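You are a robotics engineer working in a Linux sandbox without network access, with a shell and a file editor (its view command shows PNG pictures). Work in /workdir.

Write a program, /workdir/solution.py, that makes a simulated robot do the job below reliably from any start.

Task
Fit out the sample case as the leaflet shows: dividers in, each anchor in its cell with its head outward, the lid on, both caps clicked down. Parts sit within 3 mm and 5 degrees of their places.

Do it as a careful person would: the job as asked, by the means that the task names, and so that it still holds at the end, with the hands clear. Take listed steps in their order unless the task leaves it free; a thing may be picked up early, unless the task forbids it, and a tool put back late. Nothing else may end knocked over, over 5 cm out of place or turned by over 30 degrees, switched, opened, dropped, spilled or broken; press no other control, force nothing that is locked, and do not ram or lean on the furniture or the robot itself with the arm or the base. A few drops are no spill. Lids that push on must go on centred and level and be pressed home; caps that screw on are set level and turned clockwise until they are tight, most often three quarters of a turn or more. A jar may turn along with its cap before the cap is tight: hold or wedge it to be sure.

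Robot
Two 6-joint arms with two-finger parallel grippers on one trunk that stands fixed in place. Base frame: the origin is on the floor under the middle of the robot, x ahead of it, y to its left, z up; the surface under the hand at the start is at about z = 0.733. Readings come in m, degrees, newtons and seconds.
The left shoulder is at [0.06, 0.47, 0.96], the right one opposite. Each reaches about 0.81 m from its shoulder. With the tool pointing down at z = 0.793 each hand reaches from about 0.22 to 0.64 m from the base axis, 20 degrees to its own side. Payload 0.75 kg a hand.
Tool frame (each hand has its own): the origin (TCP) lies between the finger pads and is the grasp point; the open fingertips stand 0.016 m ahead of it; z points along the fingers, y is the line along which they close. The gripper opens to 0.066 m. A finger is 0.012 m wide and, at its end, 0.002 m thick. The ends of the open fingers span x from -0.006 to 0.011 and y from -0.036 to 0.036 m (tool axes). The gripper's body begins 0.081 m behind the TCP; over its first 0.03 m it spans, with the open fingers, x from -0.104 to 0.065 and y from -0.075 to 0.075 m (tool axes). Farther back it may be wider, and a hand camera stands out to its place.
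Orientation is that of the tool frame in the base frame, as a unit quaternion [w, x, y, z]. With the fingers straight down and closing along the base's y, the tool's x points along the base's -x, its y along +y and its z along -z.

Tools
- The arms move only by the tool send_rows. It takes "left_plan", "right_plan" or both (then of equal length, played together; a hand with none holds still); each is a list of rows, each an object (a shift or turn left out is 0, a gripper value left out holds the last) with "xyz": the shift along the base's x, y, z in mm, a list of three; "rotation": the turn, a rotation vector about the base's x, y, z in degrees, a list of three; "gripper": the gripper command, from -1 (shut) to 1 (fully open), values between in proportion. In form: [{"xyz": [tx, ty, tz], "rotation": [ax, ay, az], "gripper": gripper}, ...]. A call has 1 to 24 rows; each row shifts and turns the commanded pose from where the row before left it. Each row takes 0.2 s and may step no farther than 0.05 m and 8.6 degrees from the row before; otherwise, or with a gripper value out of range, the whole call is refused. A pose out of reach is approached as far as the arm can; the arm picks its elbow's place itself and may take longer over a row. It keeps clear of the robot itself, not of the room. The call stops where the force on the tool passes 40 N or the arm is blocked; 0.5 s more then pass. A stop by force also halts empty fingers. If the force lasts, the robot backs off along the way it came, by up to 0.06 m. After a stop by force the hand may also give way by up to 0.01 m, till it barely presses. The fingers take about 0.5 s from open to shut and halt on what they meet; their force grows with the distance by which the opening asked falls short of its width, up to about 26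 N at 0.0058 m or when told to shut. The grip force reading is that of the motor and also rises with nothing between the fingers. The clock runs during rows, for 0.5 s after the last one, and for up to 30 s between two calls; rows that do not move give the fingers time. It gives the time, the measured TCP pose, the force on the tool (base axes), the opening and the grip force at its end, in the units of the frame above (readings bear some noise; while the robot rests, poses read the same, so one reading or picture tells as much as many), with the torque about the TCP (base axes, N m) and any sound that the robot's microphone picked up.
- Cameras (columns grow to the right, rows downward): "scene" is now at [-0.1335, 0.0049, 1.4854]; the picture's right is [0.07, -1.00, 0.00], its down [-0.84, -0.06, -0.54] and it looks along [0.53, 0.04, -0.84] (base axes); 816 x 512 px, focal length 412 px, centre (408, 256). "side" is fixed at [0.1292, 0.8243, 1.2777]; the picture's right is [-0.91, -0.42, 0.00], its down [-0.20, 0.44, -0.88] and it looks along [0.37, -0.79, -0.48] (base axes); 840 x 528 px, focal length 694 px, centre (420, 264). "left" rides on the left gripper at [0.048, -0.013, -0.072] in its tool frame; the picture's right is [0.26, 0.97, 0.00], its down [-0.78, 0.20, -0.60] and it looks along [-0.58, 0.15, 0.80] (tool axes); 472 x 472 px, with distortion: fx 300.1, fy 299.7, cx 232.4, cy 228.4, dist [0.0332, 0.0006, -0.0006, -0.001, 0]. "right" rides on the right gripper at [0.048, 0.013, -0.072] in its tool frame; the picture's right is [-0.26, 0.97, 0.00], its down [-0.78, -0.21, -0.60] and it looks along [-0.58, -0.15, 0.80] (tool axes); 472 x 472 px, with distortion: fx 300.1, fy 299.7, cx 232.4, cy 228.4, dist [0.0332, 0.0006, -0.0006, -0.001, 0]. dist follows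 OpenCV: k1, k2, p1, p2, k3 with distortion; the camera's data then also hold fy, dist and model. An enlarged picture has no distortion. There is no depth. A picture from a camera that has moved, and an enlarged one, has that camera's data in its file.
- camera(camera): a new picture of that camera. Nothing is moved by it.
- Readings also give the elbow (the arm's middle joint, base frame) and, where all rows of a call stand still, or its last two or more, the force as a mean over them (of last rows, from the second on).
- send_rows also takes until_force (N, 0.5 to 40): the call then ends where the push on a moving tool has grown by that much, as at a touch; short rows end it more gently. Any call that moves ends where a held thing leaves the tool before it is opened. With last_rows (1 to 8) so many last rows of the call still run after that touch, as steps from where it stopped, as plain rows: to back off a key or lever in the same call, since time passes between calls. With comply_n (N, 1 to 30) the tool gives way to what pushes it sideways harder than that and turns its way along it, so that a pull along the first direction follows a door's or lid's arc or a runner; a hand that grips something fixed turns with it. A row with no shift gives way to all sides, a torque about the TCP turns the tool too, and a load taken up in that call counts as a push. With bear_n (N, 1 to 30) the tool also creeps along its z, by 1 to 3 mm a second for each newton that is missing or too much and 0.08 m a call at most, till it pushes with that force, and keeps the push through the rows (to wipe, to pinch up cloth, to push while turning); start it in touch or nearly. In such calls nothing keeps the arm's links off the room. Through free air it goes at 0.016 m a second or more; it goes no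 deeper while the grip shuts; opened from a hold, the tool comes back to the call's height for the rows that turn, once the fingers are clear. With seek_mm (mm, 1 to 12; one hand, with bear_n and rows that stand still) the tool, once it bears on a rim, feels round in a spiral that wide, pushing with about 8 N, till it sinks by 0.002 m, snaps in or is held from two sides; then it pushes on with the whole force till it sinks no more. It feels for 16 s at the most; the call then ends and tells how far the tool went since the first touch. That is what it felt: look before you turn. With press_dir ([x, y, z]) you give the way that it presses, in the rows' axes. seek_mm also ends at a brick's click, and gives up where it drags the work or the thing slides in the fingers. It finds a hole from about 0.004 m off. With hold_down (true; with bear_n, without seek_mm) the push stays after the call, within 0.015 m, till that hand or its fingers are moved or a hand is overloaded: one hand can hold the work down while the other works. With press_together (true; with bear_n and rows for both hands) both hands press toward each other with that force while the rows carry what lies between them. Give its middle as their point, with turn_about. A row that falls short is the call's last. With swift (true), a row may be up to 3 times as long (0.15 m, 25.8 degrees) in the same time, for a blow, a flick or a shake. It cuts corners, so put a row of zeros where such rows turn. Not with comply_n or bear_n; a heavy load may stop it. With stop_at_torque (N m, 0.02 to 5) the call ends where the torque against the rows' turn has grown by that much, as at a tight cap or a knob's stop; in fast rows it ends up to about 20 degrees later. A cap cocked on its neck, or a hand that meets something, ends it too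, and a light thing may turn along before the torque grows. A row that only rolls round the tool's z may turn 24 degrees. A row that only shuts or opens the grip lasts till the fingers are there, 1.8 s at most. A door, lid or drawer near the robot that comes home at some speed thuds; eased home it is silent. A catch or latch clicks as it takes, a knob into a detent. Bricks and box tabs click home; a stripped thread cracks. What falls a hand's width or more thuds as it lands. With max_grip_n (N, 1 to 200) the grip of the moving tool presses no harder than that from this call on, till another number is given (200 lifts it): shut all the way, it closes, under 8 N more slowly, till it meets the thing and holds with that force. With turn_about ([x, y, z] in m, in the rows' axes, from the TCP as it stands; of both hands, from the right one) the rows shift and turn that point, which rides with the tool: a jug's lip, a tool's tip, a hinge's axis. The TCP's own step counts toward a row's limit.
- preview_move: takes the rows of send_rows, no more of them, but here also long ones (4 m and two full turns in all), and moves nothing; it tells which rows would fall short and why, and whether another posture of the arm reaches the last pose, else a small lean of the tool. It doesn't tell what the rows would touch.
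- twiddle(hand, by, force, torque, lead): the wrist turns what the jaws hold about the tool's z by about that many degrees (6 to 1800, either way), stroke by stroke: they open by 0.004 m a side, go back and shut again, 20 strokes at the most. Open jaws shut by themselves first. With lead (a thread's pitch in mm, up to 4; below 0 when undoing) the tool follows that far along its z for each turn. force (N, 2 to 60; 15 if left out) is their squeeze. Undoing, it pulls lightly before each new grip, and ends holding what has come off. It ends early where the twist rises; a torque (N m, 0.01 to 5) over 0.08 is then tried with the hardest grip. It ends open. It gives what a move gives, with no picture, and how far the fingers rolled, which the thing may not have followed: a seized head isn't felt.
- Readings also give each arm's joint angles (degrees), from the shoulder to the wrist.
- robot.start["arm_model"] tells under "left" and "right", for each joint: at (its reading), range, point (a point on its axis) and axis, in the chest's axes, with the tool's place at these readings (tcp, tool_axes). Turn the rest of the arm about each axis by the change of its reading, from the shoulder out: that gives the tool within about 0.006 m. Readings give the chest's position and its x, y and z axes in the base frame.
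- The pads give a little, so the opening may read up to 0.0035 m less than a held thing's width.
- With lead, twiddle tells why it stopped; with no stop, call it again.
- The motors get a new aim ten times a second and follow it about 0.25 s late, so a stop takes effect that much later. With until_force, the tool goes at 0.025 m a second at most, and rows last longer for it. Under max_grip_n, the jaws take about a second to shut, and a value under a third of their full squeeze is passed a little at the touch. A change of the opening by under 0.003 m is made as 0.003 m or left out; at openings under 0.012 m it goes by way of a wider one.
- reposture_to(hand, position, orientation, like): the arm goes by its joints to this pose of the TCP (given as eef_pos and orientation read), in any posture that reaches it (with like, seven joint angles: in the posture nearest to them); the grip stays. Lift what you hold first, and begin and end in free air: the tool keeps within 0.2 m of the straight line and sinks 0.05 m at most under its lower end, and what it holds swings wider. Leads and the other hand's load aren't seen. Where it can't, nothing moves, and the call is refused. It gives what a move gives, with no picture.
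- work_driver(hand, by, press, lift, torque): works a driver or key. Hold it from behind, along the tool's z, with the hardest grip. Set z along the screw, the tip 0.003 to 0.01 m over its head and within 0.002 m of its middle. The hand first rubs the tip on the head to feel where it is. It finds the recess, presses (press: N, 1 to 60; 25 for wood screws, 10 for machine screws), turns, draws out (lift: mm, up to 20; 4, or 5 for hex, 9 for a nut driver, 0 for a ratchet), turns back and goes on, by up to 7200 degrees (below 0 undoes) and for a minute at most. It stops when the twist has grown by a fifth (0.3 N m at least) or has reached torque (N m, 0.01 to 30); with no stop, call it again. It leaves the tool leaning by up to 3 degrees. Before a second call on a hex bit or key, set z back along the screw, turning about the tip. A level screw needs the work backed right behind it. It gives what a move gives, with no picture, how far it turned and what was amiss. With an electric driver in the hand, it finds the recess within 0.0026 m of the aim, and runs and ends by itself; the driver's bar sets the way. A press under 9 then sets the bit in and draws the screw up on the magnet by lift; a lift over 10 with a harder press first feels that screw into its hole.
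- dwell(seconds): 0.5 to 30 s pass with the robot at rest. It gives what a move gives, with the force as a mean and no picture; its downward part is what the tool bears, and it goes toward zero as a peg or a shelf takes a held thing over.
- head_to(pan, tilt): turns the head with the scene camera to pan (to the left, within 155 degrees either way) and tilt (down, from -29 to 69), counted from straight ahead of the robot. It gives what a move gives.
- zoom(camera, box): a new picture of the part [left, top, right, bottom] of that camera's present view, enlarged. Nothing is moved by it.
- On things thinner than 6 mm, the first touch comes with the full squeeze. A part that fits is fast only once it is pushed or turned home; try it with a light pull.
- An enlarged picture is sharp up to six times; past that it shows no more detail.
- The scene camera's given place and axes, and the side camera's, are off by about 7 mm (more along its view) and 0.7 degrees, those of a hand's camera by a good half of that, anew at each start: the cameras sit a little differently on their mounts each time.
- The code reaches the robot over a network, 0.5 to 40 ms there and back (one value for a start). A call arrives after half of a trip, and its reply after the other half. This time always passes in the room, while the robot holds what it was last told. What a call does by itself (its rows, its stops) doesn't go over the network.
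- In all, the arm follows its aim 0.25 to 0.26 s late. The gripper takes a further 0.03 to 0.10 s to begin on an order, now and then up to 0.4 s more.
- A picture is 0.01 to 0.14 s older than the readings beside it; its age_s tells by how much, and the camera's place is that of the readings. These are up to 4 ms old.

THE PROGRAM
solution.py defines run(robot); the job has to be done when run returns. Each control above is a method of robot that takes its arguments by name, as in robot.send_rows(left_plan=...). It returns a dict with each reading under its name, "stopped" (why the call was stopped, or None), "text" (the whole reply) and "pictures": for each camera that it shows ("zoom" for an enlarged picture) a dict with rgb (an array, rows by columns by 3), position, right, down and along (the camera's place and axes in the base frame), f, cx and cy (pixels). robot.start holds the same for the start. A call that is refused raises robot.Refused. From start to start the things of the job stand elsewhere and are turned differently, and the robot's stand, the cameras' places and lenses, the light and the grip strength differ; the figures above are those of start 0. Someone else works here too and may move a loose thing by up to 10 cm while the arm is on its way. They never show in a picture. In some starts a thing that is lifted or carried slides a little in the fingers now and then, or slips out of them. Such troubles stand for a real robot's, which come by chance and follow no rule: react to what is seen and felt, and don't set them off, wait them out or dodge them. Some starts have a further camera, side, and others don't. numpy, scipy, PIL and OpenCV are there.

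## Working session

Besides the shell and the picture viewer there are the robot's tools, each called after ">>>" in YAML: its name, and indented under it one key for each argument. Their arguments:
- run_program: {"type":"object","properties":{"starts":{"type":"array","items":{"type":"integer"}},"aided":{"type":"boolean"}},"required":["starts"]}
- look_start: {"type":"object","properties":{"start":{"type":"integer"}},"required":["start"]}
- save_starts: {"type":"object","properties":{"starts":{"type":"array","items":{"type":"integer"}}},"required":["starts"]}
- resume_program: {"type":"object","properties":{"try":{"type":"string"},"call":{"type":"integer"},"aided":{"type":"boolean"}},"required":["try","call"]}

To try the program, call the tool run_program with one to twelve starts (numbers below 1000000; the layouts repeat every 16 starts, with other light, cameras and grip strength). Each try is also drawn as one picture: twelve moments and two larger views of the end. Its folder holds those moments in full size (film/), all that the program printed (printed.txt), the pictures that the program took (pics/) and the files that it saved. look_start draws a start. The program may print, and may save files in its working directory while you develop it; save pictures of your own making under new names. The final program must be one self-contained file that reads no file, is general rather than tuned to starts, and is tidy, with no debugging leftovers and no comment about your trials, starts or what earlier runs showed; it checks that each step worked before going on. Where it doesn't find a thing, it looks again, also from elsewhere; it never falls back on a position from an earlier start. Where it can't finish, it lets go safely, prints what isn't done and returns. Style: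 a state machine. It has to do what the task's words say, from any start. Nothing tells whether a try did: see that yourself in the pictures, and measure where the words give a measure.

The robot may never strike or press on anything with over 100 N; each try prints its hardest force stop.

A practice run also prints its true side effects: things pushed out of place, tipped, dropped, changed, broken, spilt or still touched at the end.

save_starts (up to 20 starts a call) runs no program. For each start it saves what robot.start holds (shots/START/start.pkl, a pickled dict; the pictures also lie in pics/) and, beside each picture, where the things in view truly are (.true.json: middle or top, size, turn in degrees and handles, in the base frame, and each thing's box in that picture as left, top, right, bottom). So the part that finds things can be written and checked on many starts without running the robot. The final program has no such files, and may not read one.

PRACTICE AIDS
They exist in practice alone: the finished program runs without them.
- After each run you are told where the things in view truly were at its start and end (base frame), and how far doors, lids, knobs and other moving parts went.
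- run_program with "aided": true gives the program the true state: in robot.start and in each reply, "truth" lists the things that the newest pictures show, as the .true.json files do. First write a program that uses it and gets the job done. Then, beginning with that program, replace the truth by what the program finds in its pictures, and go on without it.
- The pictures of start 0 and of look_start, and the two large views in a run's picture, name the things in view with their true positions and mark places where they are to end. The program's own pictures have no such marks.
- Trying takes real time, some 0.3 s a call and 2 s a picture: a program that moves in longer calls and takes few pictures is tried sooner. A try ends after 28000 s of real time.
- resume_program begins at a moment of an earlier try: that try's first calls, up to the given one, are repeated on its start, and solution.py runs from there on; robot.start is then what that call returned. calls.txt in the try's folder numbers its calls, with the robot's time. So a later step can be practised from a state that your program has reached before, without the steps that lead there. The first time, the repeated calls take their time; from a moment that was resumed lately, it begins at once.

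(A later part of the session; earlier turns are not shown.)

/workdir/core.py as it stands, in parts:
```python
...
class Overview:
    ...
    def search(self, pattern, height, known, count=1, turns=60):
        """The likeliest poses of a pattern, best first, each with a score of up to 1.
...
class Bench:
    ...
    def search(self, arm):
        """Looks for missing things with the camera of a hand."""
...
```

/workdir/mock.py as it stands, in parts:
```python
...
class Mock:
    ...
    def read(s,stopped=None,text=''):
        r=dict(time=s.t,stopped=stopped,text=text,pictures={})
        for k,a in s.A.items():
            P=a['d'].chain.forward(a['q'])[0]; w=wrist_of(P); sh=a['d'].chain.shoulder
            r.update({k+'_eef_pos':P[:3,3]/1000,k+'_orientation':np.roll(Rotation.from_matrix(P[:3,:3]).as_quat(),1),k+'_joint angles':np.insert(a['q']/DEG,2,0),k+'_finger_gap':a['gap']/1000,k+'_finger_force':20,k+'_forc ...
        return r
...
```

>>> run_program:
  starts: [124,125,126,127,128,129,130,131,132,133,134,135]
  aided: true

```text
start 124: the program ran to its end; ended at 1662 s after 1185 calls; force stops 0; side effects: none; picture: runs/034_start124/film.png
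truly, at the start (base frame, m): wooden sample case middle [0.446, -0.032, 0.746], turned -92.0 degrees; red cross divider middle [0.282, -0.378, 0.745], turned -90.0 degrees; white long divider middle [0.308, -0.378, 0.745], turned -90.0 degrees; white long divider middle [0.334, -0.377, 0.745], turned -90.0 degrees; white long divider middle [0.36, -0.377, 0.745], turned -90.0 degrees; white long divider middle [0.386, -0.377, 0.745], turned -90.0 degrees; gold countersunk anchor middle [0.478, 0.313, 0.731], turned 92.0 degrees; gold stud anchor middle [0.319, 0.189, 0.731], turned 97.0 degrees; gold dome anchor middle [0.534, 0.353, 0.731], turned -102.0 degrees; gold hook anchor middle [0.392, 0.178, 0.732], turned 75.0 degrees; gold eye anchor middle [0.298, 0.319, 0.732], turned 99.0 degrees; silver countersunk anchor middle [0.377, 0.337, 0.731], turned -83.0 degrees; silver stud anchor middle [0.544, 0.231, 0.731], turned 94.0 degrees; silver dome anchor middle [0.251, 0.121, 0.731], turned -89.0 degrees; silver hook anchor middle [0.498, 0.196, 0.732], turned -86.0 degrees; silver eye anchor middle [0.423, 0.314, 0.732], turned 92.0 degrees
truly, at the end (base frame, m): wooden sample case middle [0.346, 0.025, 0.746], turned -82.0 degrees; red cross divider middle [0.346, 0.025, 0.742], turned 8.0 degrees; white long divider middle [0.292, 0.017, 0.742], turned -82.0 degrees; white long divider middle [0.328, 0.022, 0.742], turned -82.0 degrees; white long divider middle [0.364, 0.027, 0.742], turned -82.0 degrees; white long divider middle [0.4, 0.032, 0.742], turned -82.0 degrees; gold countersunk anchor middle [0.267, 0.07, 0.737], turned 64.0 degrees; gold stud anchor middle [0.303, 0.074, 0.738], turned 127.0 degrees; gold dome anchor middle [0.339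, 0.078, 0.738], turned 109.0 degrees; gold hook anchor middle [0.374, 0.084, 0.738], turned 8.0 degrees; gold eye anchor middle [0.409, 0.09, 0.739], turned 139.0 degrees; silver countersunk anchor middle [0.283, -0.04, 0.737], turned -82.0 degrees; silver stud anchor middle [0.318, -0.035, 0.738], turned -67.0 degrees; silver dome anchor middle [0.353, -0.03, 0.738], turned 1.0 degrees; silver hook anchor middle [0.429, -0.02, 0.738], turned -159.0 degrees; silver eye anchor middle [0.393, -0.024, 0.738], turned -161.0 degrees

start 125: the program ran to its end; ended at 2277 s after 1498 calls; force stops 1, the hardest at 40 N; side effects: none; picture: runs/034_start125/film.png
truly, at the start (base frame, m): wooden sample case middle [0.598, 0.027, 0.754], turned -80.0 degrees; red cross divider middle [0.375, -0.292, 0.753], turned -87.0 degrees; white long divider middle [0.401, -0.29, 0.753], turned -87.0 degrees; white long divider middle [0.427, -0.289, 0.753], turned -87.0 degrees; white long divider middle [0.453, -0.288, 0.753], turned -87.0 degrees; white long divider middle [0.479, -0.286, 0.753], turned -87.0 degrees; gold countersunk anchor middle [0.584, 0.39, 0.739], turned 93.0 degrees; gold stud anchor middle [0.47, 0.274, 0.739], turned 91.0 degrees; gold dome anchor middle [0.701, 0.325, 0.739], turned -69.0 degrees; gold hook anchor middle [0.524, 0.27, 0.74], turned 96.0 degrees; gold eye anchor middle [0.386, 0.396, 0.74], turned 111.0 degrees; silver countersunk anchor middle [0.444, 0.391, 0.739], turned -89.0 degrees; silver stud anchor middle [0.624, 0.267, 0.739], turned 89.0 degrees; silver dome anchor middle [0.408, 0.208, 0.739], turned -77.0 degrees; silver hook anchor middle [0.573, 0.252, 0.74], turned -88.0 degrees; silver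 eye anchor middle [0.517, 0.396, 0.74], turned 81.0 degrees
truly, at the end (base frame, m): wooden sample case middle [0.374, 0.032, 0.754], turned -90.0 degrees; red cross divider middle [0.374, 0.032, 0.75], turned 180.0 degrees; white long divider middle [0.319, 0.033, 0.75], turned -90.0 degrees; white long divider middle [0.355, 0.032, 0.75], turned -90.0 degrees; white long divider middle [0.392, 0.033, 0.75], turned -90.0 degrees; white long divider middle [0.427, 0.032, 0.75], turned -90.0 degrees; gold countersunk anchor middle [0.303, 0.088, 0.745], turned 127.0 degrees; gold stud anchor middle [0.337, 0.088, 0.746], turned 78.0 degrees; gold dome anchor middle [0.374, 0.088, 0.746], turned 6.0 degrees; gold hook anchor middle [0.411, 0.087, 0.746], turned -1.0 degrees; gold eye anchor middle [0.445, 0.087, 0.747], turned 88.0 degrees; silver countersunk anchor middle [0.302, -0.023, 0.745], turned -87.0 degrees; silver stud anchor middle [0.335, -0.022, 0.746], turned -7.0 degrees; silver dome anchor middle [0.37, -0.022, 0.746], turned -8.0 degrees; silver hook anchor middle [0.409, -0.023, 0.746], turned 179.0 degrees; silver eye anchor middle [0.445, -0.023, 0.747], turned -81.0 degrees

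start 126: the program ran to its end; ended at 1598 s after 1177 calls; force stops 0; side effects: none; picture: runs/034_start126/film.png
truly, at the start (base frame, m): wooden sample case middle [0.452, 0.015, 0.748], turned -94.0 degrees; red cross divider middle [0.27, -0.268, 0.746], turned -91.0 degrees; white long divider middle [0.296, -0.268, 0.746], turned -91.0 degrees; white long divider middle [0.322, -0.268, 0.746], turned -91.0 degrees; white long divider middle [0.348, -0.269, 0.746], turned -91.0 degrees; white long divider middle [0.374, -0.269, 0.746], turned -91.0 degrees; gold countersunk anchor middle [0.52, 0.416, 0.732], turned 81.0 degrees; gold stud anchor middle [0.372, 0.239, 0.733], turned 90.0 degrees; gold dome anchor middle [0.605, 0.364, 0.733], turned -126.0 degrees; gold hook anchor middle [0.445, 0.233, 0.734], turned 76.0 degrees; gold eye anchor middle [0.313, 0.277, 0.734], turned 105.0 degrees; silver countersunk anchor middle [0.374, 0.384, 0.732], turned -93.0 degrees; silver stud anchor middle [0.617, 0.124, 0.733], turned 90.0 degrees; silver dome anchor middle [0.287, 0.124, 0.733], turned -106.0 degrees; silver hook anchor middle [0.516, 0.295, 0.734], turned -75.0 degrees; silver eye anchor middle [0.44, 0.39, 0.734], turned 92.0 degrees
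truly, at the end (base frame, m): wooden sample case middle [0.368, 0.02, 0.748], turned -82.0 degrees; red cross divider middle [0.368, 0.02, 0.743], turned -172.0 degrees; white long divider middle [0.314, 0.013, 0.743], turned -82.0 degrees; white long divider middle [0.35, 0.018, 0.743], turned -82.0 degrees; white long divider middle [0.385, 0.023, 0.743], turned -82.0 degrees; white long divider middle [0.421, 0.027, 0.743], turned -82.0 degrees; gold countersunk anchor middle [0.29, 0.066, 0.739], turned 157.0 degrees; gold stud anchor middle [0.325, 0.07, 0.739], turned 130.0 degrees; gold dome anchor middle [0.361, 0.074, 0.739], turned 138.0 degrees; gold hook anchor middle [0.396, 0.08, 0.74], turned 7.0 degrees; gold eye anchor middle [0.432, 0.085, 0.74], turned 152.0 degrees; silver countersunk anchor middle [0.304, -0.045, 0.739], turned -82.0 degrees; silver stud anchor middle [0.338, -0.04, 0.739], turned 2.0 degrees; silver dome anchor middle [0.376, -0.035, 0.739], turned -114.0 degrees; silver hook anchor middle [0.411, -0.03, 0.74], turned -172.0 degrees; silver eye anchor middle [0.447, -0.026, 0.74], turned -104.0 degrees

start 127: the program ran to its end; ended at 2079 s after 1389 calls; force stops 0; side effects: none; picture: runs/034_start127/film.png
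truly, at the start (base frame, m): wooden sample case middle [0.478, 0.074, 0.755], turned 5.0 degrees; red cross divider middle [0.339, -0.258, 0.753], turned -55.0 degrees; white long divider middle [0.36, -0.243, 0.753], turned -55.0 degrees; white long divider middle [0.382, -0.228, 0.753], turned -55.0 degrees; white long divider middle [0.403, -0.213, 0.753], turned -55.0 degrees; white long divider middle [0.424, -0.198, 0.753], turned -55.0 degrees; gold countersunk anchor middle [0.48, 0.434, 0.739], turned 88.0 degrees; gold stud anchor middle [0.378, 0.315, 0.74], turned 102.0 degrees; gold dome anchor middle [0.639, 0.351, 0.74], turned -108.0 degrees; gold hook anchor middle [0.441, 0.252, 0.741], turned 94.0 degrees; gold eye anchor middle [0.254, 0.412, 0.741], turned 94.0 degrees; silver countersunk anchor middle [0.364, 0.441, 0.739], turned -96.0 degrees; silver stud anchor middle [0.56, 0.259, 0.74], turned 93.0 degrees; silver dome anchor middle [0.316, 0.293, 0.74], turned -72.0 degrees; silver hook anchor middle [0.487, 0.264, 0.741], turned -84.0 degrees; silver eye anchor middle [0.426, 0.438, 0.741], turned 99.0 degrees
truly, at the end (base frame, m): wooden sample case middle [0.364, 0.048, 0.755], turned 36.0 degrees; red cross divider middle [0.363, 0.047, 0.75], turned -55.0 degrees; white long divider middle [0.395, 0.003, 0.75], turned -144.0 degrees; white long divider middle [0.374, 0.033, 0.75], turned -144.0 degrees; white long divider middle [0.353, 0.062, 0.75], turned 36.0 degrees; white long divider middle [0.332, 0.091, 0.75], turned -144.0 degrees; gold countersunk anchor middle [0.36, -0.043, 0.746], turned -162.0 degrees; gold stud anchor middle [0.339, -0.015, 0.746], turned -161.0 degrees; gold dome anchor middle [0.317,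 0.016, 0.746], turned 141.0 degrees; gold hook anchor middle [0.296, 0.049, 0.746], turned 125.0 degrees; gold eye anchor middle [0.277, 0.073, 0.747], turned -145.0 degrees; silver countersunk anchor middle [0.449, 0.022, 0.746], turned 36.0 degrees; silver stud anchor middle [0.43, 0.051, 0.746], turned 54.0 degrees; silver dome anchor middle [0.409, 0.08, 0.746], turned 0.0 degrees; silver hook anchor middle [0.388, 0.108, 0.747], turned -54.0 degrees; silver eye anchor middle [0.365, 0.138, 0.747], turned -8.0 degrees

start 128: the program ran to its end; ended at 2210 s after 1565 calls; force stops 0; side effects: none; picture: runs/034_start128/film.png
truly, at the start (base frame, m): wooden sample case middle [0.49, -0.068, 0.749], turned -92.0 degrees; red cross divider middle [0.301, -0.331, 0.747], turned -108.0 degrees; white long divider middle [0.326, -0.339, 0.747], turned -108.0 degrees; white long divider middle [0.35, -0.347, 0.747], turned -108.0 degrees; white long divider middle [0.375, -0.355, 0.747], turned -108.0 degrees; white long divider middle [0.4, -0.363, 0.747], turned -108.0 degrees; gold countersunk anchor middle [0.51, 0.314, 0.733], turned 81.0 degrees; gold stud anchor middle [0.335, 0.171, 0.734], turned 117.0 degrees; gold dome anchor middle [0.705, 0.206, 0.734], turned -52.0 degrees; gold hook anchor middle [0.431, 0.142, 0.735], turned 107.0 degrees; gold eye anchor middle [0.298, 0.288, 0.735], turned 82.0 degrees; silver countersunk anchor middle [0.401, 0.326, 0.733], turned -91.0 degrees; silver stud anchor middle [0.6, 0.149, 0.734], turned 95.0 degrees; silver dome anchor middle [0.299, 0.05, 0.734], turned -111.0 degrees; silver hook anchor middle [0.503, 0.166, 0.735], turned -87.0 degrees; silver eye anchor middle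 [0.45, 0.301, 0.735], turned 87.0 degrees
truly, at the end (base frame, m): wooden sample case middle [0.359, 0.042, 0.749], turned -92.0 degrees; red cross divider middle [0.359, 0.042, 0.744], turned -2.0 degrees; white long divider middle [0.305, 0.044, 0.744], turned -92.0 degrees; white long divider middle [0.341, 0.043, 0.744], turned -92.0 degrees; white long divider middle [0.377, 0.041, 0.744], turned -92.0 degrees; white long divider middle [0.413, 0.04, 0.744], turned -92.0 degrees; gold countersunk anchor middle [0.289, 0.1, 0.74], turned 111.0 degrees; gold stud anchor middle [0.325, 0.098, 0.74], turned 104.0 degrees; gold dome anchor middle [0.358, 0.095, 0.74], turned 5.0 degrees; gold hook anchor middle [0.397, 0.095, 0.741], turned -2.0 degrees; gold eye anchor middle [0.433, 0.095, 0.741], turned 89.0 degrees; silver countersunk anchor middle [0.285, -0.011, 0.74], turned -92.0 degrees; silver stud anchor middle [0.321, -0.013, 0.74], turned -8.0 degrees; silver dome anchor middle [0.357, -0.014, 0.74], turned -96.0 degrees; silver hook anchor middle [0.393, -0.015, 0.741], turned 178.0 degrees; silver eye anchor middle [0.429, -0.017, 0.741], turned -124.0 degrees

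start 129: the program ran to its end; ended at 2066 s after 1432 calls; force stops 0; side effects: none; picture: runs/034_start129/film.png
truly, at the start (base frame, m): wooden sample case middle [0.553, 0.057, 0.76], turned -91.0 degrees; red cross divider middle [0.339, -0.237, 0.758], turned -105.0 degrees; white long divider middle [0.365, -0.244, 0.758], turned -105.0 degrees; white long divider middle [0.39, -0.251, 0.758], turned -105.0 degrees; white long divider middle [0.415, -0.258, 0.758], turned -105.0 degrees; white long divider middle [0.44, -0.264, 0.758], turned -105.0 degrees; gold countersunk anchor middle [0.544, 0.451, 0.744], turned 94.0 degrees; gold stud anchor middle [0.404, 0.188, 0.745], turned 90.0 degrees; gold dome anchor middle [0.692, 0.425, 0.745], turned -109.0 degrees; gold hook anchor middle [0.481, 0.267, 0.746], turned 96.0 degrees; gold eye anchor middle [0.342, 0.422, 0.746], turned 122.0 degrees; silver countersunk anchor middle [0.422, 0.405, 0.744], turned -94.0 degrees; silver stud anchor middle [0.638, 0.288, 0.745], turned 106.0 degrees; silver dome anchor middle [0.341, 0.236, 0.745], turned -73.0 degrees; silver hook anchor middle [0.572, 0.309, 0.746], turned -93.0 degrees; silver eye anchor middle [0.486, 0.453, 0.746], turned 106.0 degrees
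truly, at the end (base frame, m): wooden sample case middle [0.349, 0.034, 0.76], turned -91.0 degrees; red cross divider middle [0.349, 0.034, 0.755], turned 179.0 degrees; white long divider middle [0.295, 0.034, 0.755], turned -91.0 degrees; white long divider middle [0.331, 0.034, 0.755], turned -91.0 degrees; white long divider middle [0.367, 0.034, 0.755], turned -91.0 degrees; white long divider middle [0.403, 0.033, 0.755], turned -91.0 degrees; gold countersunk anchor middle [0.278, 0.09, 0.751], turned 103.0 degrees; gold stud anchor middle [0.313, 0.09, 0.751], turned 88.0 degrees; gold dome anchor middle [0.35, 0.088, 0.751], turned 6.0 degrees; gold hook anchor middle [0.385, 0.089, 0.752], turned 0.0 degrees; gold eye anchor middle [0.421, 0.089, 0.752], turned 58.0 degrees; silver countersunk anchor middle [0.276, -0.022, 0.751], turned -89.0 degrees; silver stud anchor middle [0.314, -0.021, 0.751], turned -90.0 degrees; silver dome anchor middle [0.348, -0.022, 0.751], turned -93.0 degrees; silver hook anchor middle [0.384, -0.023, 0.752], turned 179.0 degrees; silver eye anchor middle [0.42, -0.024, 0.752], turned -107.0 degrees

start 130: the program ran to its end; ended at 1856 s after 1361 calls; force stops 0; side effects: none; picture: runs/034_start130/film.png
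truly, at the start (base frame, m): wooden sample case middle [0.572, -0.122, 0.749], turned 11.0 degrees; red cross divider middle [0.324, -0.388, 0.748], turned -104.0 degrees; white long divider middle [0.349, -0.394, 0.748], turned -104.0 degrees; white long divider middle [0.374, -0.4, 0.748], turned -104.0 degrees; white long divider middle [0.4, -0.407, 0.748], turned -104.0 degrees; white long divider middle [0.425, -0.413, 0.748], turned -104.0 degrees; gold countersunk anchor middle [0.71, 0.149, 0.734], turned 82.0 degrees; gold stud anchor middle [0.467, 0.099, 0.734], turned 77.0 degrees; gold dome anchor middle [0.622, 0.296, 0.735], turned -80.0 degrees; gold hook anchor middle [0.537, 0.13, 0.735], turned 73.0 degrees; gold eye anchor middle [0.38, 0.29, 0.735], turned 79.0 degrees; silver countersunk anchor middle [0.476, 0.295, 0.734], turned -95.0 degrees; silver stud anchor middle [0.651, 0.12, 0.734], turned 91.0 degrees; silver dome anchor middle [0.394, 0.144, 0.735], turned -107.0 degrees; silver hook anchor middle [0.602, 0.132, 0.735], turned -97.0 degrees; silver eye anchor middle [0.53, 0.279, 0.735], turned 68.0 degrees
truly, at the end (base frame, m): wooden sample case middle [0.372, 0.042, 0.749], turned 88.0 degrees; red cross divider middle [0.372, 0.042, 0.745], turned -3.0 degrees; white long divider middle [0.318, 0.045, 0.745], turned -92.0 degrees; white long divider middle [0.354, 0.043, 0.745], turned -92.0 degrees; white long divider middle [0.389, 0.042, 0.745], turned -92.0 degrees; white long divider middle [0.426, 0.04, 0.745], turned -93.0 degrees; gold countersunk anchor middle [0.442, -0.016, 0.74], turned -5.0 degrees; gold stud anchor middle [0.404, -0.012, 0.741], turned -94.0 degrees; gold dome anchor middle [0.37,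 -0.014, 0.741], turned -116.0 degrees; gold hook anchor middle [0.332, -0.011, 0.741], turned 177.0 degrees; gold eye anchor middle [0.297, -0.01, 0.742], turned -41.0 degrees; silver countersunk anchor middle [0.446, 0.095, 0.74], turned 87.0 degrees; silver stud anchor middle [0.41, 0.095, 0.741], turned 171.0 degrees; silver dome anchor middle [0.374, 0.098, 0.741], turned 83.0 degrees; silver hook anchor middle [0.341, 0.099, 0.741], turned -4.0 degrees; silver eye anchor middle [0.301, 0.101, 0.742], turned 35.0 degrees

start 131: the program ran to its end; ended at 1758 s after 1295 calls; force stops 0; side effects: none; picture: runs/034_start131/film.png
truly, at the start (base frame, m): wooden sample case middle [0.529, -0.036, 0.763], turned -91.0 degrees; red cross divider middle [0.327, -0.387, 0.761], turned -67.0 degrees; white long divider middle [0.351, -0.377, 0.761], turned -67.0 degrees; white long divider middle [0.375, -0.367, 0.761], turned -67.0 degrees; white long divider middle [0.399, -0.356, 0.761], turned -67.0 degrees; white long divider middle [0.423, -0.346, 0.761], turned -67.0 degrees; gold countersunk anchor middle [0.502, 0.343, 0.747], turned 91.0 degrees; gold stud anchor middle [0.378, 0.142, 0.748], turned 68.0 degrees; gold dome anchor middle [0.646, 0.213, 0.748], turned -100.0 degrees; gold hook anchor middle [0.442, 0.226, 0.749], turned 95.0 degrees; gold eye anchor middle [0.323, 0.351, 0.749], turned 92.0 degrees; silver countersunk anchor middle [0.374, 0.327, 0.747], turned -79.0 degrees; silver stud anchor middle [0.59, 0.206, 0.748], turned 94.0 degrees; silver dome anchor middle [0.298, 0.165, 0.748], turned -90.0 degrees; silver hook anchor middle [0.529, 0.227, 0.749], turned -76.0 degrees; silver eye anchor middle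 [0.433, 0.346, 0.749], turned 102.0 degrees
truly, at the end (base frame, m): wooden sample case middle [0.347, 0.024, 0.763], turned -91.0 degrees; red cross divider middle [0.347, 0.024, 0.758], turned -1.0 degrees; white long divider middle [0.293, 0.025, 0.758], turned -91.0 degrees; white long divider middle [0.329, 0.024, 0.758], turned -91.0 degrees; white long divider middle [0.365, 0.023, 0.758], turned -91.0 degrees; white long divider middle [0.401, 0.024, 0.758], turned -91.0 degrees; gold countersunk anchor middle [0.276, 0.081, 0.754], turned 101.0 degrees; gold stud anchor middle [0.312, 0.08, 0.754], turned 101.0 degrees; gold dome anchor middle [0.349, 0.079, 0.755], turned 8.0 degrees; gold hook anchor middle [0.383, 0.079, 0.755], turned -1.0 degrees; gold eye anchor middle [0.421, 0.079, 0.755], turned 89.0 degrees; silver countersunk anchor middle [0.275, -0.031, 0.754], turned -94.0 degrees; silver stud anchor middle [0.31, -0.031, 0.754], turned -24.0 degrees; silver dome anchor middle [0.347, -0.031, 0.755], turned -150.0 degrees; silver hook anchor middle [0.382, -0.031, 0.755], turned 179.0 degrees; silver eye anchor middle [0.416, -0.032, 0.755], turned -28.0 degrees

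start 132: the program ran to its end; ended at 1617 s after 1139 calls; force stops 0; side effects: none; picture: runs/034_start132/film.png
truly, at the start (base frame, m): wooden sample case middle [0.548, -0.027, 0.75], turned 100.0 degrees; red cross divider middle [0.389, -0.324, 0.749], turned -96.0 degrees; white long divider middle [0.415, -0.327, 0.749], turned -96.0 degrees; white long divider middle [0.441, -0.33, 0.749], turned -96.0 degrees; white long divider middle [0.467, -0.332, 0.749], turned -96.0 degrees; white long divider middle [0.493, -0.335, 0.749], turned -96.0 degrees; gold countersunk anchor middle [0.573, 0.355, 0.735], turned 80.0 degrees; gold stud anchor middle [0.47, 0.222, 0.736], turned 98.0 degrees; gold dome anchor middle [0.739, 0.365, 0.736], turned -124.0 degrees; gold hook anchor middle [0.523, 0.196, 0.737], turned 90.0 degrees; gold eye anchor middle [0.352, 0.313, 0.737], turned 88.0 degrees; silver countersunk anchor middle [0.448, 0.385, 0.735], turned -98.0 degrees; silver stud anchor middle [0.666, 0.197, 0.736], turned 95.0 degrees; silver dome anchor middle [0.377, 0.14, 0.736], turned -85.0 degrees; silver hook anchor middle [0.588, 0.203, 0.737], turned -103.0 degrees; silver eye anchor middle [0.5, 0.374, 0.737], turned 90.0 degrees
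truly, at the end (base frame, m): wooden sample case middle [0.373, 0.033, 0.75], turned 89.0 degrees; red cross divider middle [0.373, 0.033, 0.746], turned 179.0 degrees; white long divider middle [0.319, 0.034, 0.746], turned -91.0 degrees; white long divider middle [0.356, 0.034, 0.746], turned -91.0 degrees; white long divider middle [0.391, 0.033, 0.746], turned -91.0 degrees; white long divider middle [0.428, 0.032, 0.746], turned -91.0 degrees; gold countersunk anchor middle [0.444, -0.024, 0.741], turned -108.0 degrees; gold stud anchor middle [0.408, -0.022, 0.742], turned -86.0 degrees; gold dome anchor middle [0.372, -0.021, 0.742], turned -175.0 degrees; gold hook anchor middle [0.336, -0.022, 0.742], turned 179.0 degrees; gold eye anchor middle [0.301, -0.022, 0.743], turned -89.0 degrees; silver countersunk anchor middle [0.446, 0.087, 0.741], turned 137.0 degrees; silver stud anchor middle [0.409, 0.086, 0.742], turned 173.0 degrees; silver dome anchor middle [0.373, 0.087, 0.742], turned 60.0 degrees; silver hook anchor middle [0.343, 0.088, 0.742], turned -2.0 degrees; silver eye anchor middle [0.302, 0.089, 0.743], turned 86.0 degrees

start 133: the program ran to its end; ended at 1830 s after 1341 calls; force stops 0; side effects: none; picture: runs/034_start133/film.png
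truly, at the start (base frame, m): wooden sample case middle [0.495, 0.01, 0.748], turned -89.0 degrees; red cross divider middle [0.309, -0.305, 0.747], turned -87.0 degrees; white long divider middle [0.335, -0.304, 0.747], turned -87.0 degrees; white long divider middle [0.361, -0.303, 0.747], turned -87.0 degrees; white long divider middle [0.387, -0.301, 0.747], turned -87.0 degrees; white long divider middle [0.413, -0.3, 0.747], turned -87.0 degrees; gold countersunk anchor middle [0.537, 0.35, 0.733], turned 99.0 degrees; gold stud anchor middle [0.402, 0.216, 0.733], turned 81.0 degrees; gold dome anchor middle [0.587, 0.365, 0.733], turned -90.0 degrees; gold hook anchor middle [0.475, 0.229, 0.734], turned 89.0 degrees; gold eye anchor middle [0.33, 0.405, 0.734], turned 89.0 degrees; silver countersunk anchor middle [0.419, 0.413, 0.733], turned -92.0 degrees; silver stud anchor middle [0.581, 0.219, 0.733], turned 98.0 degrees; silver dome anchor middle [0.347, 0.147, 0.733], turned -87.0 degrees; silver hook anchor middle [0.527, 0.234, 0.734], turned -90.0 degrees; silver eye anchor middle [0.47, 0.364, 0.734], turned 87.0 degrees
truly, at the end (base frame, m): wooden sample case middle [0.347, 0.038, 0.748], turned -89.0 degrees; red cross divider middle [0.347, 0.038, 0.744], turned 1.0 degrees; white long divider middle [0.293, 0.037, 0.744], turned -89.0 degrees; white long divider middle [0.329, 0.038, 0.744], turned -89.0 degrees; white long divider middle [0.365, 0.038, 0.744], turned -89.0 degrees; white long divider middle [0.401, 0.04, 0.744], turned -89.0 degrees; gold countersunk anchor middle [0.275, 0.092, 0.739], turned 89.0 degrees; gold stud anchor middle [0.31, 0.091, 0.739], turned 91.0 degrees; gold dome anchor middle [0.345, 0.093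, 0.74], turned 110.0 degrees; gold hook anchor middle [0.383, 0.095, 0.74], turned 1.0 degrees; gold eye anchor middle [0.419, 0.095, 0.741], turned 151.0 degrees; silver countersunk anchor middle [0.277, -0.018, 0.739], turned -124.0 degrees; silver stud anchor middle [0.312, -0.018, 0.739], turned -5.0 degrees; silver dome anchor middle [0.35, -0.018, 0.739], turned -88.0 degrees; silver hook anchor middle [0.382, -0.016, 0.74], turned -180.0 degrees; silver eye anchor middle [0.421, -0.016, 0.741], turned -135.0 degrees

start 134: the program ran to its end; ended at 1843 s after 1282 calls; force stops 0; side effects: none; picture: runs/034_start134/film.png
truly, at the start (base frame, m): wooden sample case middle [0.491, 0.087, 0.763], turned -74.0 degrees; red cross divider middle [0.297, -0.243, 0.762], turned -86.0 degrees; white long divider middle [0.323, -0.241, 0.762], turned -86.0 degrees; white long divider middle [0.349, -0.24, 0.762], turned -86.0 degrees; white long divider middle [0.375, -0.238, 0.762], turned -86.0 degrees; white long divider middle [0.401, -0.236, 0.762], turned -86.0 degrees; gold countersunk anchor middle [0.452, 0.466, 0.748], turned 100.0 degrees; gold stud anchor middle [0.341, 0.303, 0.748], turned 68.0 degrees; gold dome anchor middle [0.58, 0.409, 0.749], turned -83.0 degrees; gold hook anchor middle [0.41, 0.308, 0.749], turned 97.0 degrees; gold eye anchor middle [0.249, 0.415, 0.749], turned 99.0 degrees; silver countersunk anchor middle [0.319, 0.458, 0.748], turned -81.0 degrees; silver stud anchor middle [0.539, 0.311, 0.748], turned 95.0 degrees; silver dome anchor middle [0.267, 0.291, 0.749], turned -87.0 degrees; silver hook anchor middle [0.468, 0.338, 0.749], turned -75.0 degrees; silver eye anchor middle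 [0.376, 0.43, 0.749], turned 88.0 degrees
truly, at the end (base frame, m): wooden sample case middle [0.356, 0.03, 0.763], turned -83.0 degrees; red cross divider middle [0.356, 0.03, 0.759], turned 7.0 degrees; white long divider middle [0.303, 0.024, 0.759], turned -83.0 degrees; white long divider middle [0.338, 0.028, 0.759], turned -83.0 degrees; white long divider middle [0.374, 0.032, 0.759], turned -83.0 degrees; white long divider middle [0.41, 0.036, 0.759], turned -83.0 degrees; gold countersunk anchor middle [0.279, 0.076, 0.754], turned 124.0 degrees; gold stud anchor middle [0.313, 0.081, 0.755], turned 40.0 degrees; gold dome anchor middle [0.35, 0.085, 0.755], turned 97.0 degrees; gold hook anchor middle [0.386, 0.089, 0.755], turned 6.0 degrees; gold eye anchor middle [0.421, 0.094, 0.756], turned 108.0 degrees; silver countersunk anchor middle [0.292, -0.033, 0.754], turned -83.0 degrees; silver stud anchor middle [0.326, -0.028, 0.755], turned -36.0 degrees; silver dome anchor middle [0.363, -0.025, 0.755], turned -9.0 degrees; silver hook anchor middle [0.398, -0.021, 0.755], turned -174.0 degrees; silver eye anchor middle [0.434, -0.016, 0.756], turned -104.0 degrees

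start 135: the program ran to its end; ended at 1672 s after 1239 calls; force stops 0; side effects: none; picture: runs/034_start135/film.png
truly, at the start (base frame, m): wooden sample case middle [0.551, -0.008, 0.764], turned 84.0 degrees; red cross divider middle [0.251, -0.327, 0.762], turned -100.0 degrees; white long divider middle [0.276, -0.332, 0.762], turned -100.0 degrees; white long divider middle [0.302, -0.337, 0.762], turned -100.0 degrees; white long divider middle [0.327, -0.341, 0.762], turned -100.0 degrees; white long divider middle [0.353, -0.346, 0.762], turned -100.0 degrees; gold countersunk anchor middle [0.556, 0.351, 0.748], turned 73.0 degrees; gold stud anchor middle [0.403, 0.199, 0.749], turned 84.0 degrees; gold dome anchor middle [0.672, 0.346, 0.749], turned -112.0 degrees; gold hook anchor middle [0.458, 0.212, 0.75], turned 86.0 degrees; gold eye anchor middle [0.33, 0.272, 0.75], turned 107.0 degrees; silver countersunk anchor middle [0.434, 0.336, 0.748], turned -113.0 degrees; silver stud anchor middle [0.644, 0.21, 0.749], turned 63.0 degrees; silver dome anchor middle [0.326, 0.153, 0.749], turned -73.0 degrees; silver hook anchor middle [0.568, 0.205, 0.75], turned -86.0 degrees; silver eye anchor middle [0.497, 0.359, 0.75], turned 80.0 degrees
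truly, at the end (base frame, m): wooden sample case middle [0.351, 0.043, 0.764], turned 84.0 degrees; red cross divider middle [0.351, 0.043, 0.759], turned -6.0 degrees; white long divider middle [0.297, 0.048, 0.759], turned -96.0 degrees; white long divider middle [0.333, 0.045, 0.759], turned -96.0 degrees; white long divider middle [0.369, 0.041, 0.759], turned -96.0 degrees; white long divider middle [0.405, 0.038, 0.759], turned -96.0 degrees; gold countersunk anchor middle [0.416, -0.019, 0.755], turned -59.0 degrees; gold stud anchor middle [0.381, -0.015, 0.755], turned -89.0 degrees; gold dome anchor middle [0.343, -0.012, 0.755], turned -175.0 degrees; gold hook anchor middle [0.309, -0.008, 0.756], turned 174.0 degrees; gold eye anchor middle [0.274, -0.004, 0.756], turned -98.0 degrees; silver countersunk anchor middle [0.427, 0.091, 0.755], turned 85.0 degrees; silver stud anchor middle [0.391, 0.094, 0.755], turned 168.0 degrees; silver dome anchor middle [0.356, 0.099, 0.755], turned 53.0 degrees; silver hook anchor middle [0.324, 0.101, 0.756], turned -6.0 degrees; silver eye anchor middle [0.285, 0.105, 0.756], turned 84.0 degrees
```

```bash
cd /workdir; cat > fin.py <<'EOF'
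"""final true offsets from the last truth in the log (aided) or from result text"""
import sys,glob,pickle,numpy as np,re,os
np.set_printoptions(precision=1,suppress=True,linewidth=200)
CY={"eye":72,"hook":36,"dome":0,"stud":-36,"countersunk":-72}
for d in sorted(glob.glob(f'runs/{sys.argv[1]}*')):
    L=open(d+'/printed.txt').read().split('\n')
    print('==',d[5:])
    for pat in ('INSPECT','TRUE'):
        l=[x for x in L if pat in x]
        if l: print(re.sub(r'\s+',' ',l[-1])[:230])
    for x in L:
        if re.search('Setback|Giving|Not done|CRASH|Error|STOPPED|SOUND',x): print('   ',x[:150])
EOF
./py fin.py 034; ls runs/034_start124 | grep -v "^o"
```

```text
== 034_start124
1184 1646 INSPECT x [-0. 0.3 1.8 1. -0.5 -0.1 -1.1 -0.6 -0.2 -0.4] y [ 0. 0.2 0.5 0.1 0. 2.9 3.5 -1. -0. 0.5] not seated [] [ 0.4 -0.3 0. 0.4 0.1 -0. ] [0.8 0.3 0. 0.8 0.3 0. ] [-0.9 0. -0. -0.9 0. -0. ]
1184 1646 TRUE x [-0.6 0.5 2. 1. -0.1 0. 1.1 -0.1 0. 0.1] y [ -0.6 -0.1 0.4 0.2 0. -32.3 39.9 -0.7 -0.1 0.6]
    1102 1525    SOUND heard: snap
    1172 1628    SOUND heard: snap
    Not done: silver hook anchor (off its place).
== 034_start125
1497 2264 INSPECT x [ 0.4 0.9 0.2 0.3 0.3 -0.4 0. -1.5 -1.1 0.1] y [-0.4 1.8 0.5 -0.3 1. -0.3 -0.3 -2.8 -1.9 0.5] not seated [] [ 0.7 -0.2 0. 0.7 -0.6 -0. ] [-0.9 0.1 -0. -0.9 0.1 -0. ] [0.8 0.2 0. 0.8 0.2 0. ]
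1497 2264 TRUE x [ 0. 0. -0.5 -0.5 -0.5 -0. -0. -1.5 -1.5 -0.5] y [-1. 1. 0. -1. 1. -1. -1. -4. -3. 0.]
     820 1124    STOPPED stopped in row 2 (left hand): the force on the tool passed its limit at 40 N (the readings are from after the stop); the commande
    Setback: the left arm stopped: stopped in row 2 (left hand): the force on the tool passed its limit at 40 N (the readings are from after the stop); th
    Setback: the first cap is not where it was.
    1412 2156    SOUND heard: snap
    1486 2252    SOUND heard: snap
    Not done: silver dome anchor (off its place).
== 034_start126
1176 1582 INSPECT x [-0.1 -0.1 1. 0.4 0.3 0. -0.6 -0.2 -0.2 1.4] y [ 0.1 0.1 0.3 0.2 1. 0.1 0.3 0.5 -1.2 0.3] not seated [] [ 0.7 -0.9 -0. 0.7 -0.1 0. ] [-1. 0.1 -0. -1. 0.1 -0. ] [0.7 0. 0. 0.7 0. 0. ]
1176 1582 TRUE x [-0.4 -0.5 1.1 0. -0.9 1.5 0.5 0.1 -0.3 -0. ] y [ 0.4 0.1 0.6 0.4 1.2 -0.2 -0.4 0.3 -2.1 -0.4]
    1043 1400    SOUND heard: snap
    1165 1569    SOUND heard: snap
== 034_start127
1387 2066 INSPECT x [ 0.1 1. -0.6 -0.2 -0.4 -1.4 -0.6 -0.2 0.2 -1.6] y [-0.5 4.5 1.1 -0.5 -0. 0.9 -0.5 0.1 -0.1 1.3] not seated [] [ 0.1 0.1 0. 0.1 -0.7 -0. ] [-0.7 -0.3 0. -0.7 -0.3 0. ] [ 1. -0.2 0. 1. -0.2 0. ]
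1387 2066 TRUE x [-0.6 0.6 -1.3 -1.8 -1.2 -1.3 -0.3 -0.3 -0.3 -2. ] y [-0.6 4.8 1.7 -0.3 0.7 0.2 -1.6 -0.6 -0.4 1. ]
    1297 1945    SOUND heard: snap
    1376 2054    SOUND heard: snap
    Not done: gold hook anchor (off its place).
== 034_start128
1564 2197 INSPECT x [-0.1 0.9 2.3 0.3 -0.4 0.1 0.4 -0. 0.1 -0.5] y [-0.4 0.4 -2.9 -0. 0.3 0. 0.1 0.2 -0.3 -0.1] not seated [] [-0.3 0.5 -0. -0.3 0.5 0. ] [0.5 0.2 0. 0.5 0.2 0. ] [-0.9 -0.1 -0. -0.9 -0.1 -0. ]
1564 2197 TRUE x [-0.5 0.7 2.6 0.7 -0. 1.5 0.8 0.5 0.8 0.1] y [ 0.1 0.1 -2.8 0.1 0. 0. -0. -0. -0.1 -0.1]
    1483 2082    SOUND heard: snap
    1552 2179    SOUND heard: snap
    Not done: gold dome anchor (off its place).
== 034_start129
1431 2055 INSPECT x [-0.3 -0.4 0.6 -0.1 0.3 0.6 0.7 0.5 -0.9 1.4] y [-0.8 -0.1 0.2 -0.2 0.2 0.1 -0.4 -0. 1.8 0.2] not seated [] [-0.4 -0.1 -0. -0.4 0.1 0. ] [-1. 0.1 -0. -1. 0.1 -0. ] [0.7 0.2 0. 0.7 0.2 0. ]
1431 2055 TRUE x [-1.2 -0.6 1.5 0.1 0.7 1.7 1.4 0.5 0.1 1.8] y [-1. -1. 0.1 -1. 0. 0. -0. -0. 2. -0. ]
    1352 1959    SOUND heard: snap
    1420 2043    SOUND heard: snap
== 034_start130
1360 1845 INSPECT x [ 0.5 0.2 -0.9 2.6 0.3 0.1 0.5 0. -1. -0.3] y [ 0.6 1.7 -0.6 1. -0.6 0.6 -3.4 -0.4 -0. 0.2] not seated [] [-0.5 0. -0. -0.5 0. 0. ] [ 0.8 -0.2 -0. 0.8 -0.2 -0. ] [-0.2 -0.3 0. -0.2 -0.3 0. ]
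1360 1845 TRUE x [ 0.5 0.7 -0.5 2.6 -0. 1.4 0.9 0.5 -1.2 0.1] y [ 1.1 2.1 0. 2.1 0. 1. -3. -0. -0.1 -0.1]
    1278 1735    SOUND heard: snap
    1349 1833    SOUND heard: snap
    Not done: silver hook anchor (off its place).
== 034_start131
1294 1745 INSPECT x [-0.3 -0.6 0.4 0. -0.3 -0.2 -1. -0.6 -0.2 0.1] y [ 1.4 -0.2 1.2 -0. 0.6 -2.3 -0.5 1.1 0.1 0.5] not seated [] [ 0.5 -1. -0. 0.5 -0.5 0. ] [0.8 0. 0. 0.8 0. 0. ] [-0.8 -0. -0. -0.8 -0. -0. ]
1294 1745 TRUE x [-1.2 -0.6 0.5 0.1 -0.3 -0.3 -0.6 -0.5 0.1 0.7] y [ 1. -1. 1. 0. 0. -2. -0. 1. -0. 1.]
    1207 1625    SOUND heard: snap
    1282 1727    SOUND heard: snap
== 034_start132
1138 1603 INSPECT x [-0.5 -0.5 1.5 0.9 -0.1 -0.2 -0.7 -1.4 -1.3 -0.1] y [-0.4 0.7 -0.1 -0.3 -0.1 -0.3 -4.6 0.6 1.4 -0.3] not seated [] [ 0.1 0.3 0. 0.1 -0.8 -0. ] [ 0.8 -0.2 -0. 0.8 -0.2 -0. ] [-0.7 -0.1 0. -0.7 -0.1 0. ]
1138 1603 TRUE x [-1.2 -0.6 1.5 1.1 -0.3 -0.3 -0.6 -1.5 -1.9 -0.2] y [-1. 0. 0.1 0. 0. -0. -5. 0.9 0.9 -0. ]
    1045 1480    SOUND heard: snap
    1127 1591    SOUND heard: snap
    Not done: silver hook anchor (off its place).
== 034_start133
1340 1818 INSPECT x [ 0.3 -0. 1. 1.8 0.1 0.3 -0.8 0.5 0.5 -0.4] y [ 0.6 0.8 -1.6 0.1 0.3 0.7 -1.7 1.2 0.2 0.3] not seated [] [ 0.8 -0.3 0. 0.8 -0.8 -0. ] [-1. 0. -0. -1. 0. -0.] [0.6 0.2 0. 0.6 0.2 0. ]
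1340 1818 TRUE x [-0.7 -1.3 0.5 1.9 0.3 0.2 -0.4 0.5 -0.1 -0.7] y [ 1. 1. -1. -0.1 1. 1. -1.9 2. 0. 1. ]
    1250 1700    SOUND heard: snap
    1329 1806    SOUND heard: snap
== 034_start134
1281 1830 INSPECT x [ 0. 0. 0.2 -0.3 0.6 -0.5 0.2 0.2 -0.8 -0.5] y [-0.3 0.6 -0.3 -1.5 0.4 0.2 -0.6 0.8 -0.5 0.3] not seated [] [ 0.3 0.2 -0. 0.3 0.6 0. ] [-0.8 -0. -0. -0.8 -0. -0. ] [0.8 0.2 0. 0.8 0.2 0. ]
1281 1830 TRUE x [-0.6 0.1 0.2 -0.4 0.5 0.1 0.7 -0.1 -1.6 -0.8] y [ 0.3 1. 0.7 -0.5 1.2 -0.2 -0.5 0.2 -0.8 0.8]
    1195 1718    SOUND heard: snap
    1270 1818    SOUND heard: snap
== 034_start135
1238 1658 INSPECT x [ 0.9 0.4 -0.1 0.5 -0.3 -1.1 -0.9 0.3 -0.9 -1.1] y [-0.9 -0.3 1.6 0.1 0.9 -0.8 -4.2 0.4 0.3 0.3] not seated [] [-0.4 -0.9 -0. -0.4 -0.7 0. ] [-0.8 -0.1 0. -0.8 -0.1 0. ] [ 1. -0.3 -0. 1. -0.3 -0. ]
1238 1658 TRUE x [ 0.3 -0.1 -0. 1. 0.6 -0.3 -0.2 0.7 -0.6 0.2] y [-0.3 0.4 2.2 0.1 0.9 0.1 -3.1 0.9 1.6 1.4]
    1150 1535    SOUND heard: snap
    1226 1640    SOUND heard: snap
    Not done: silver hook anchor (off its place).
calls.txt
film
film.png
log.pkl
pics
printed.txt
solution.py
```

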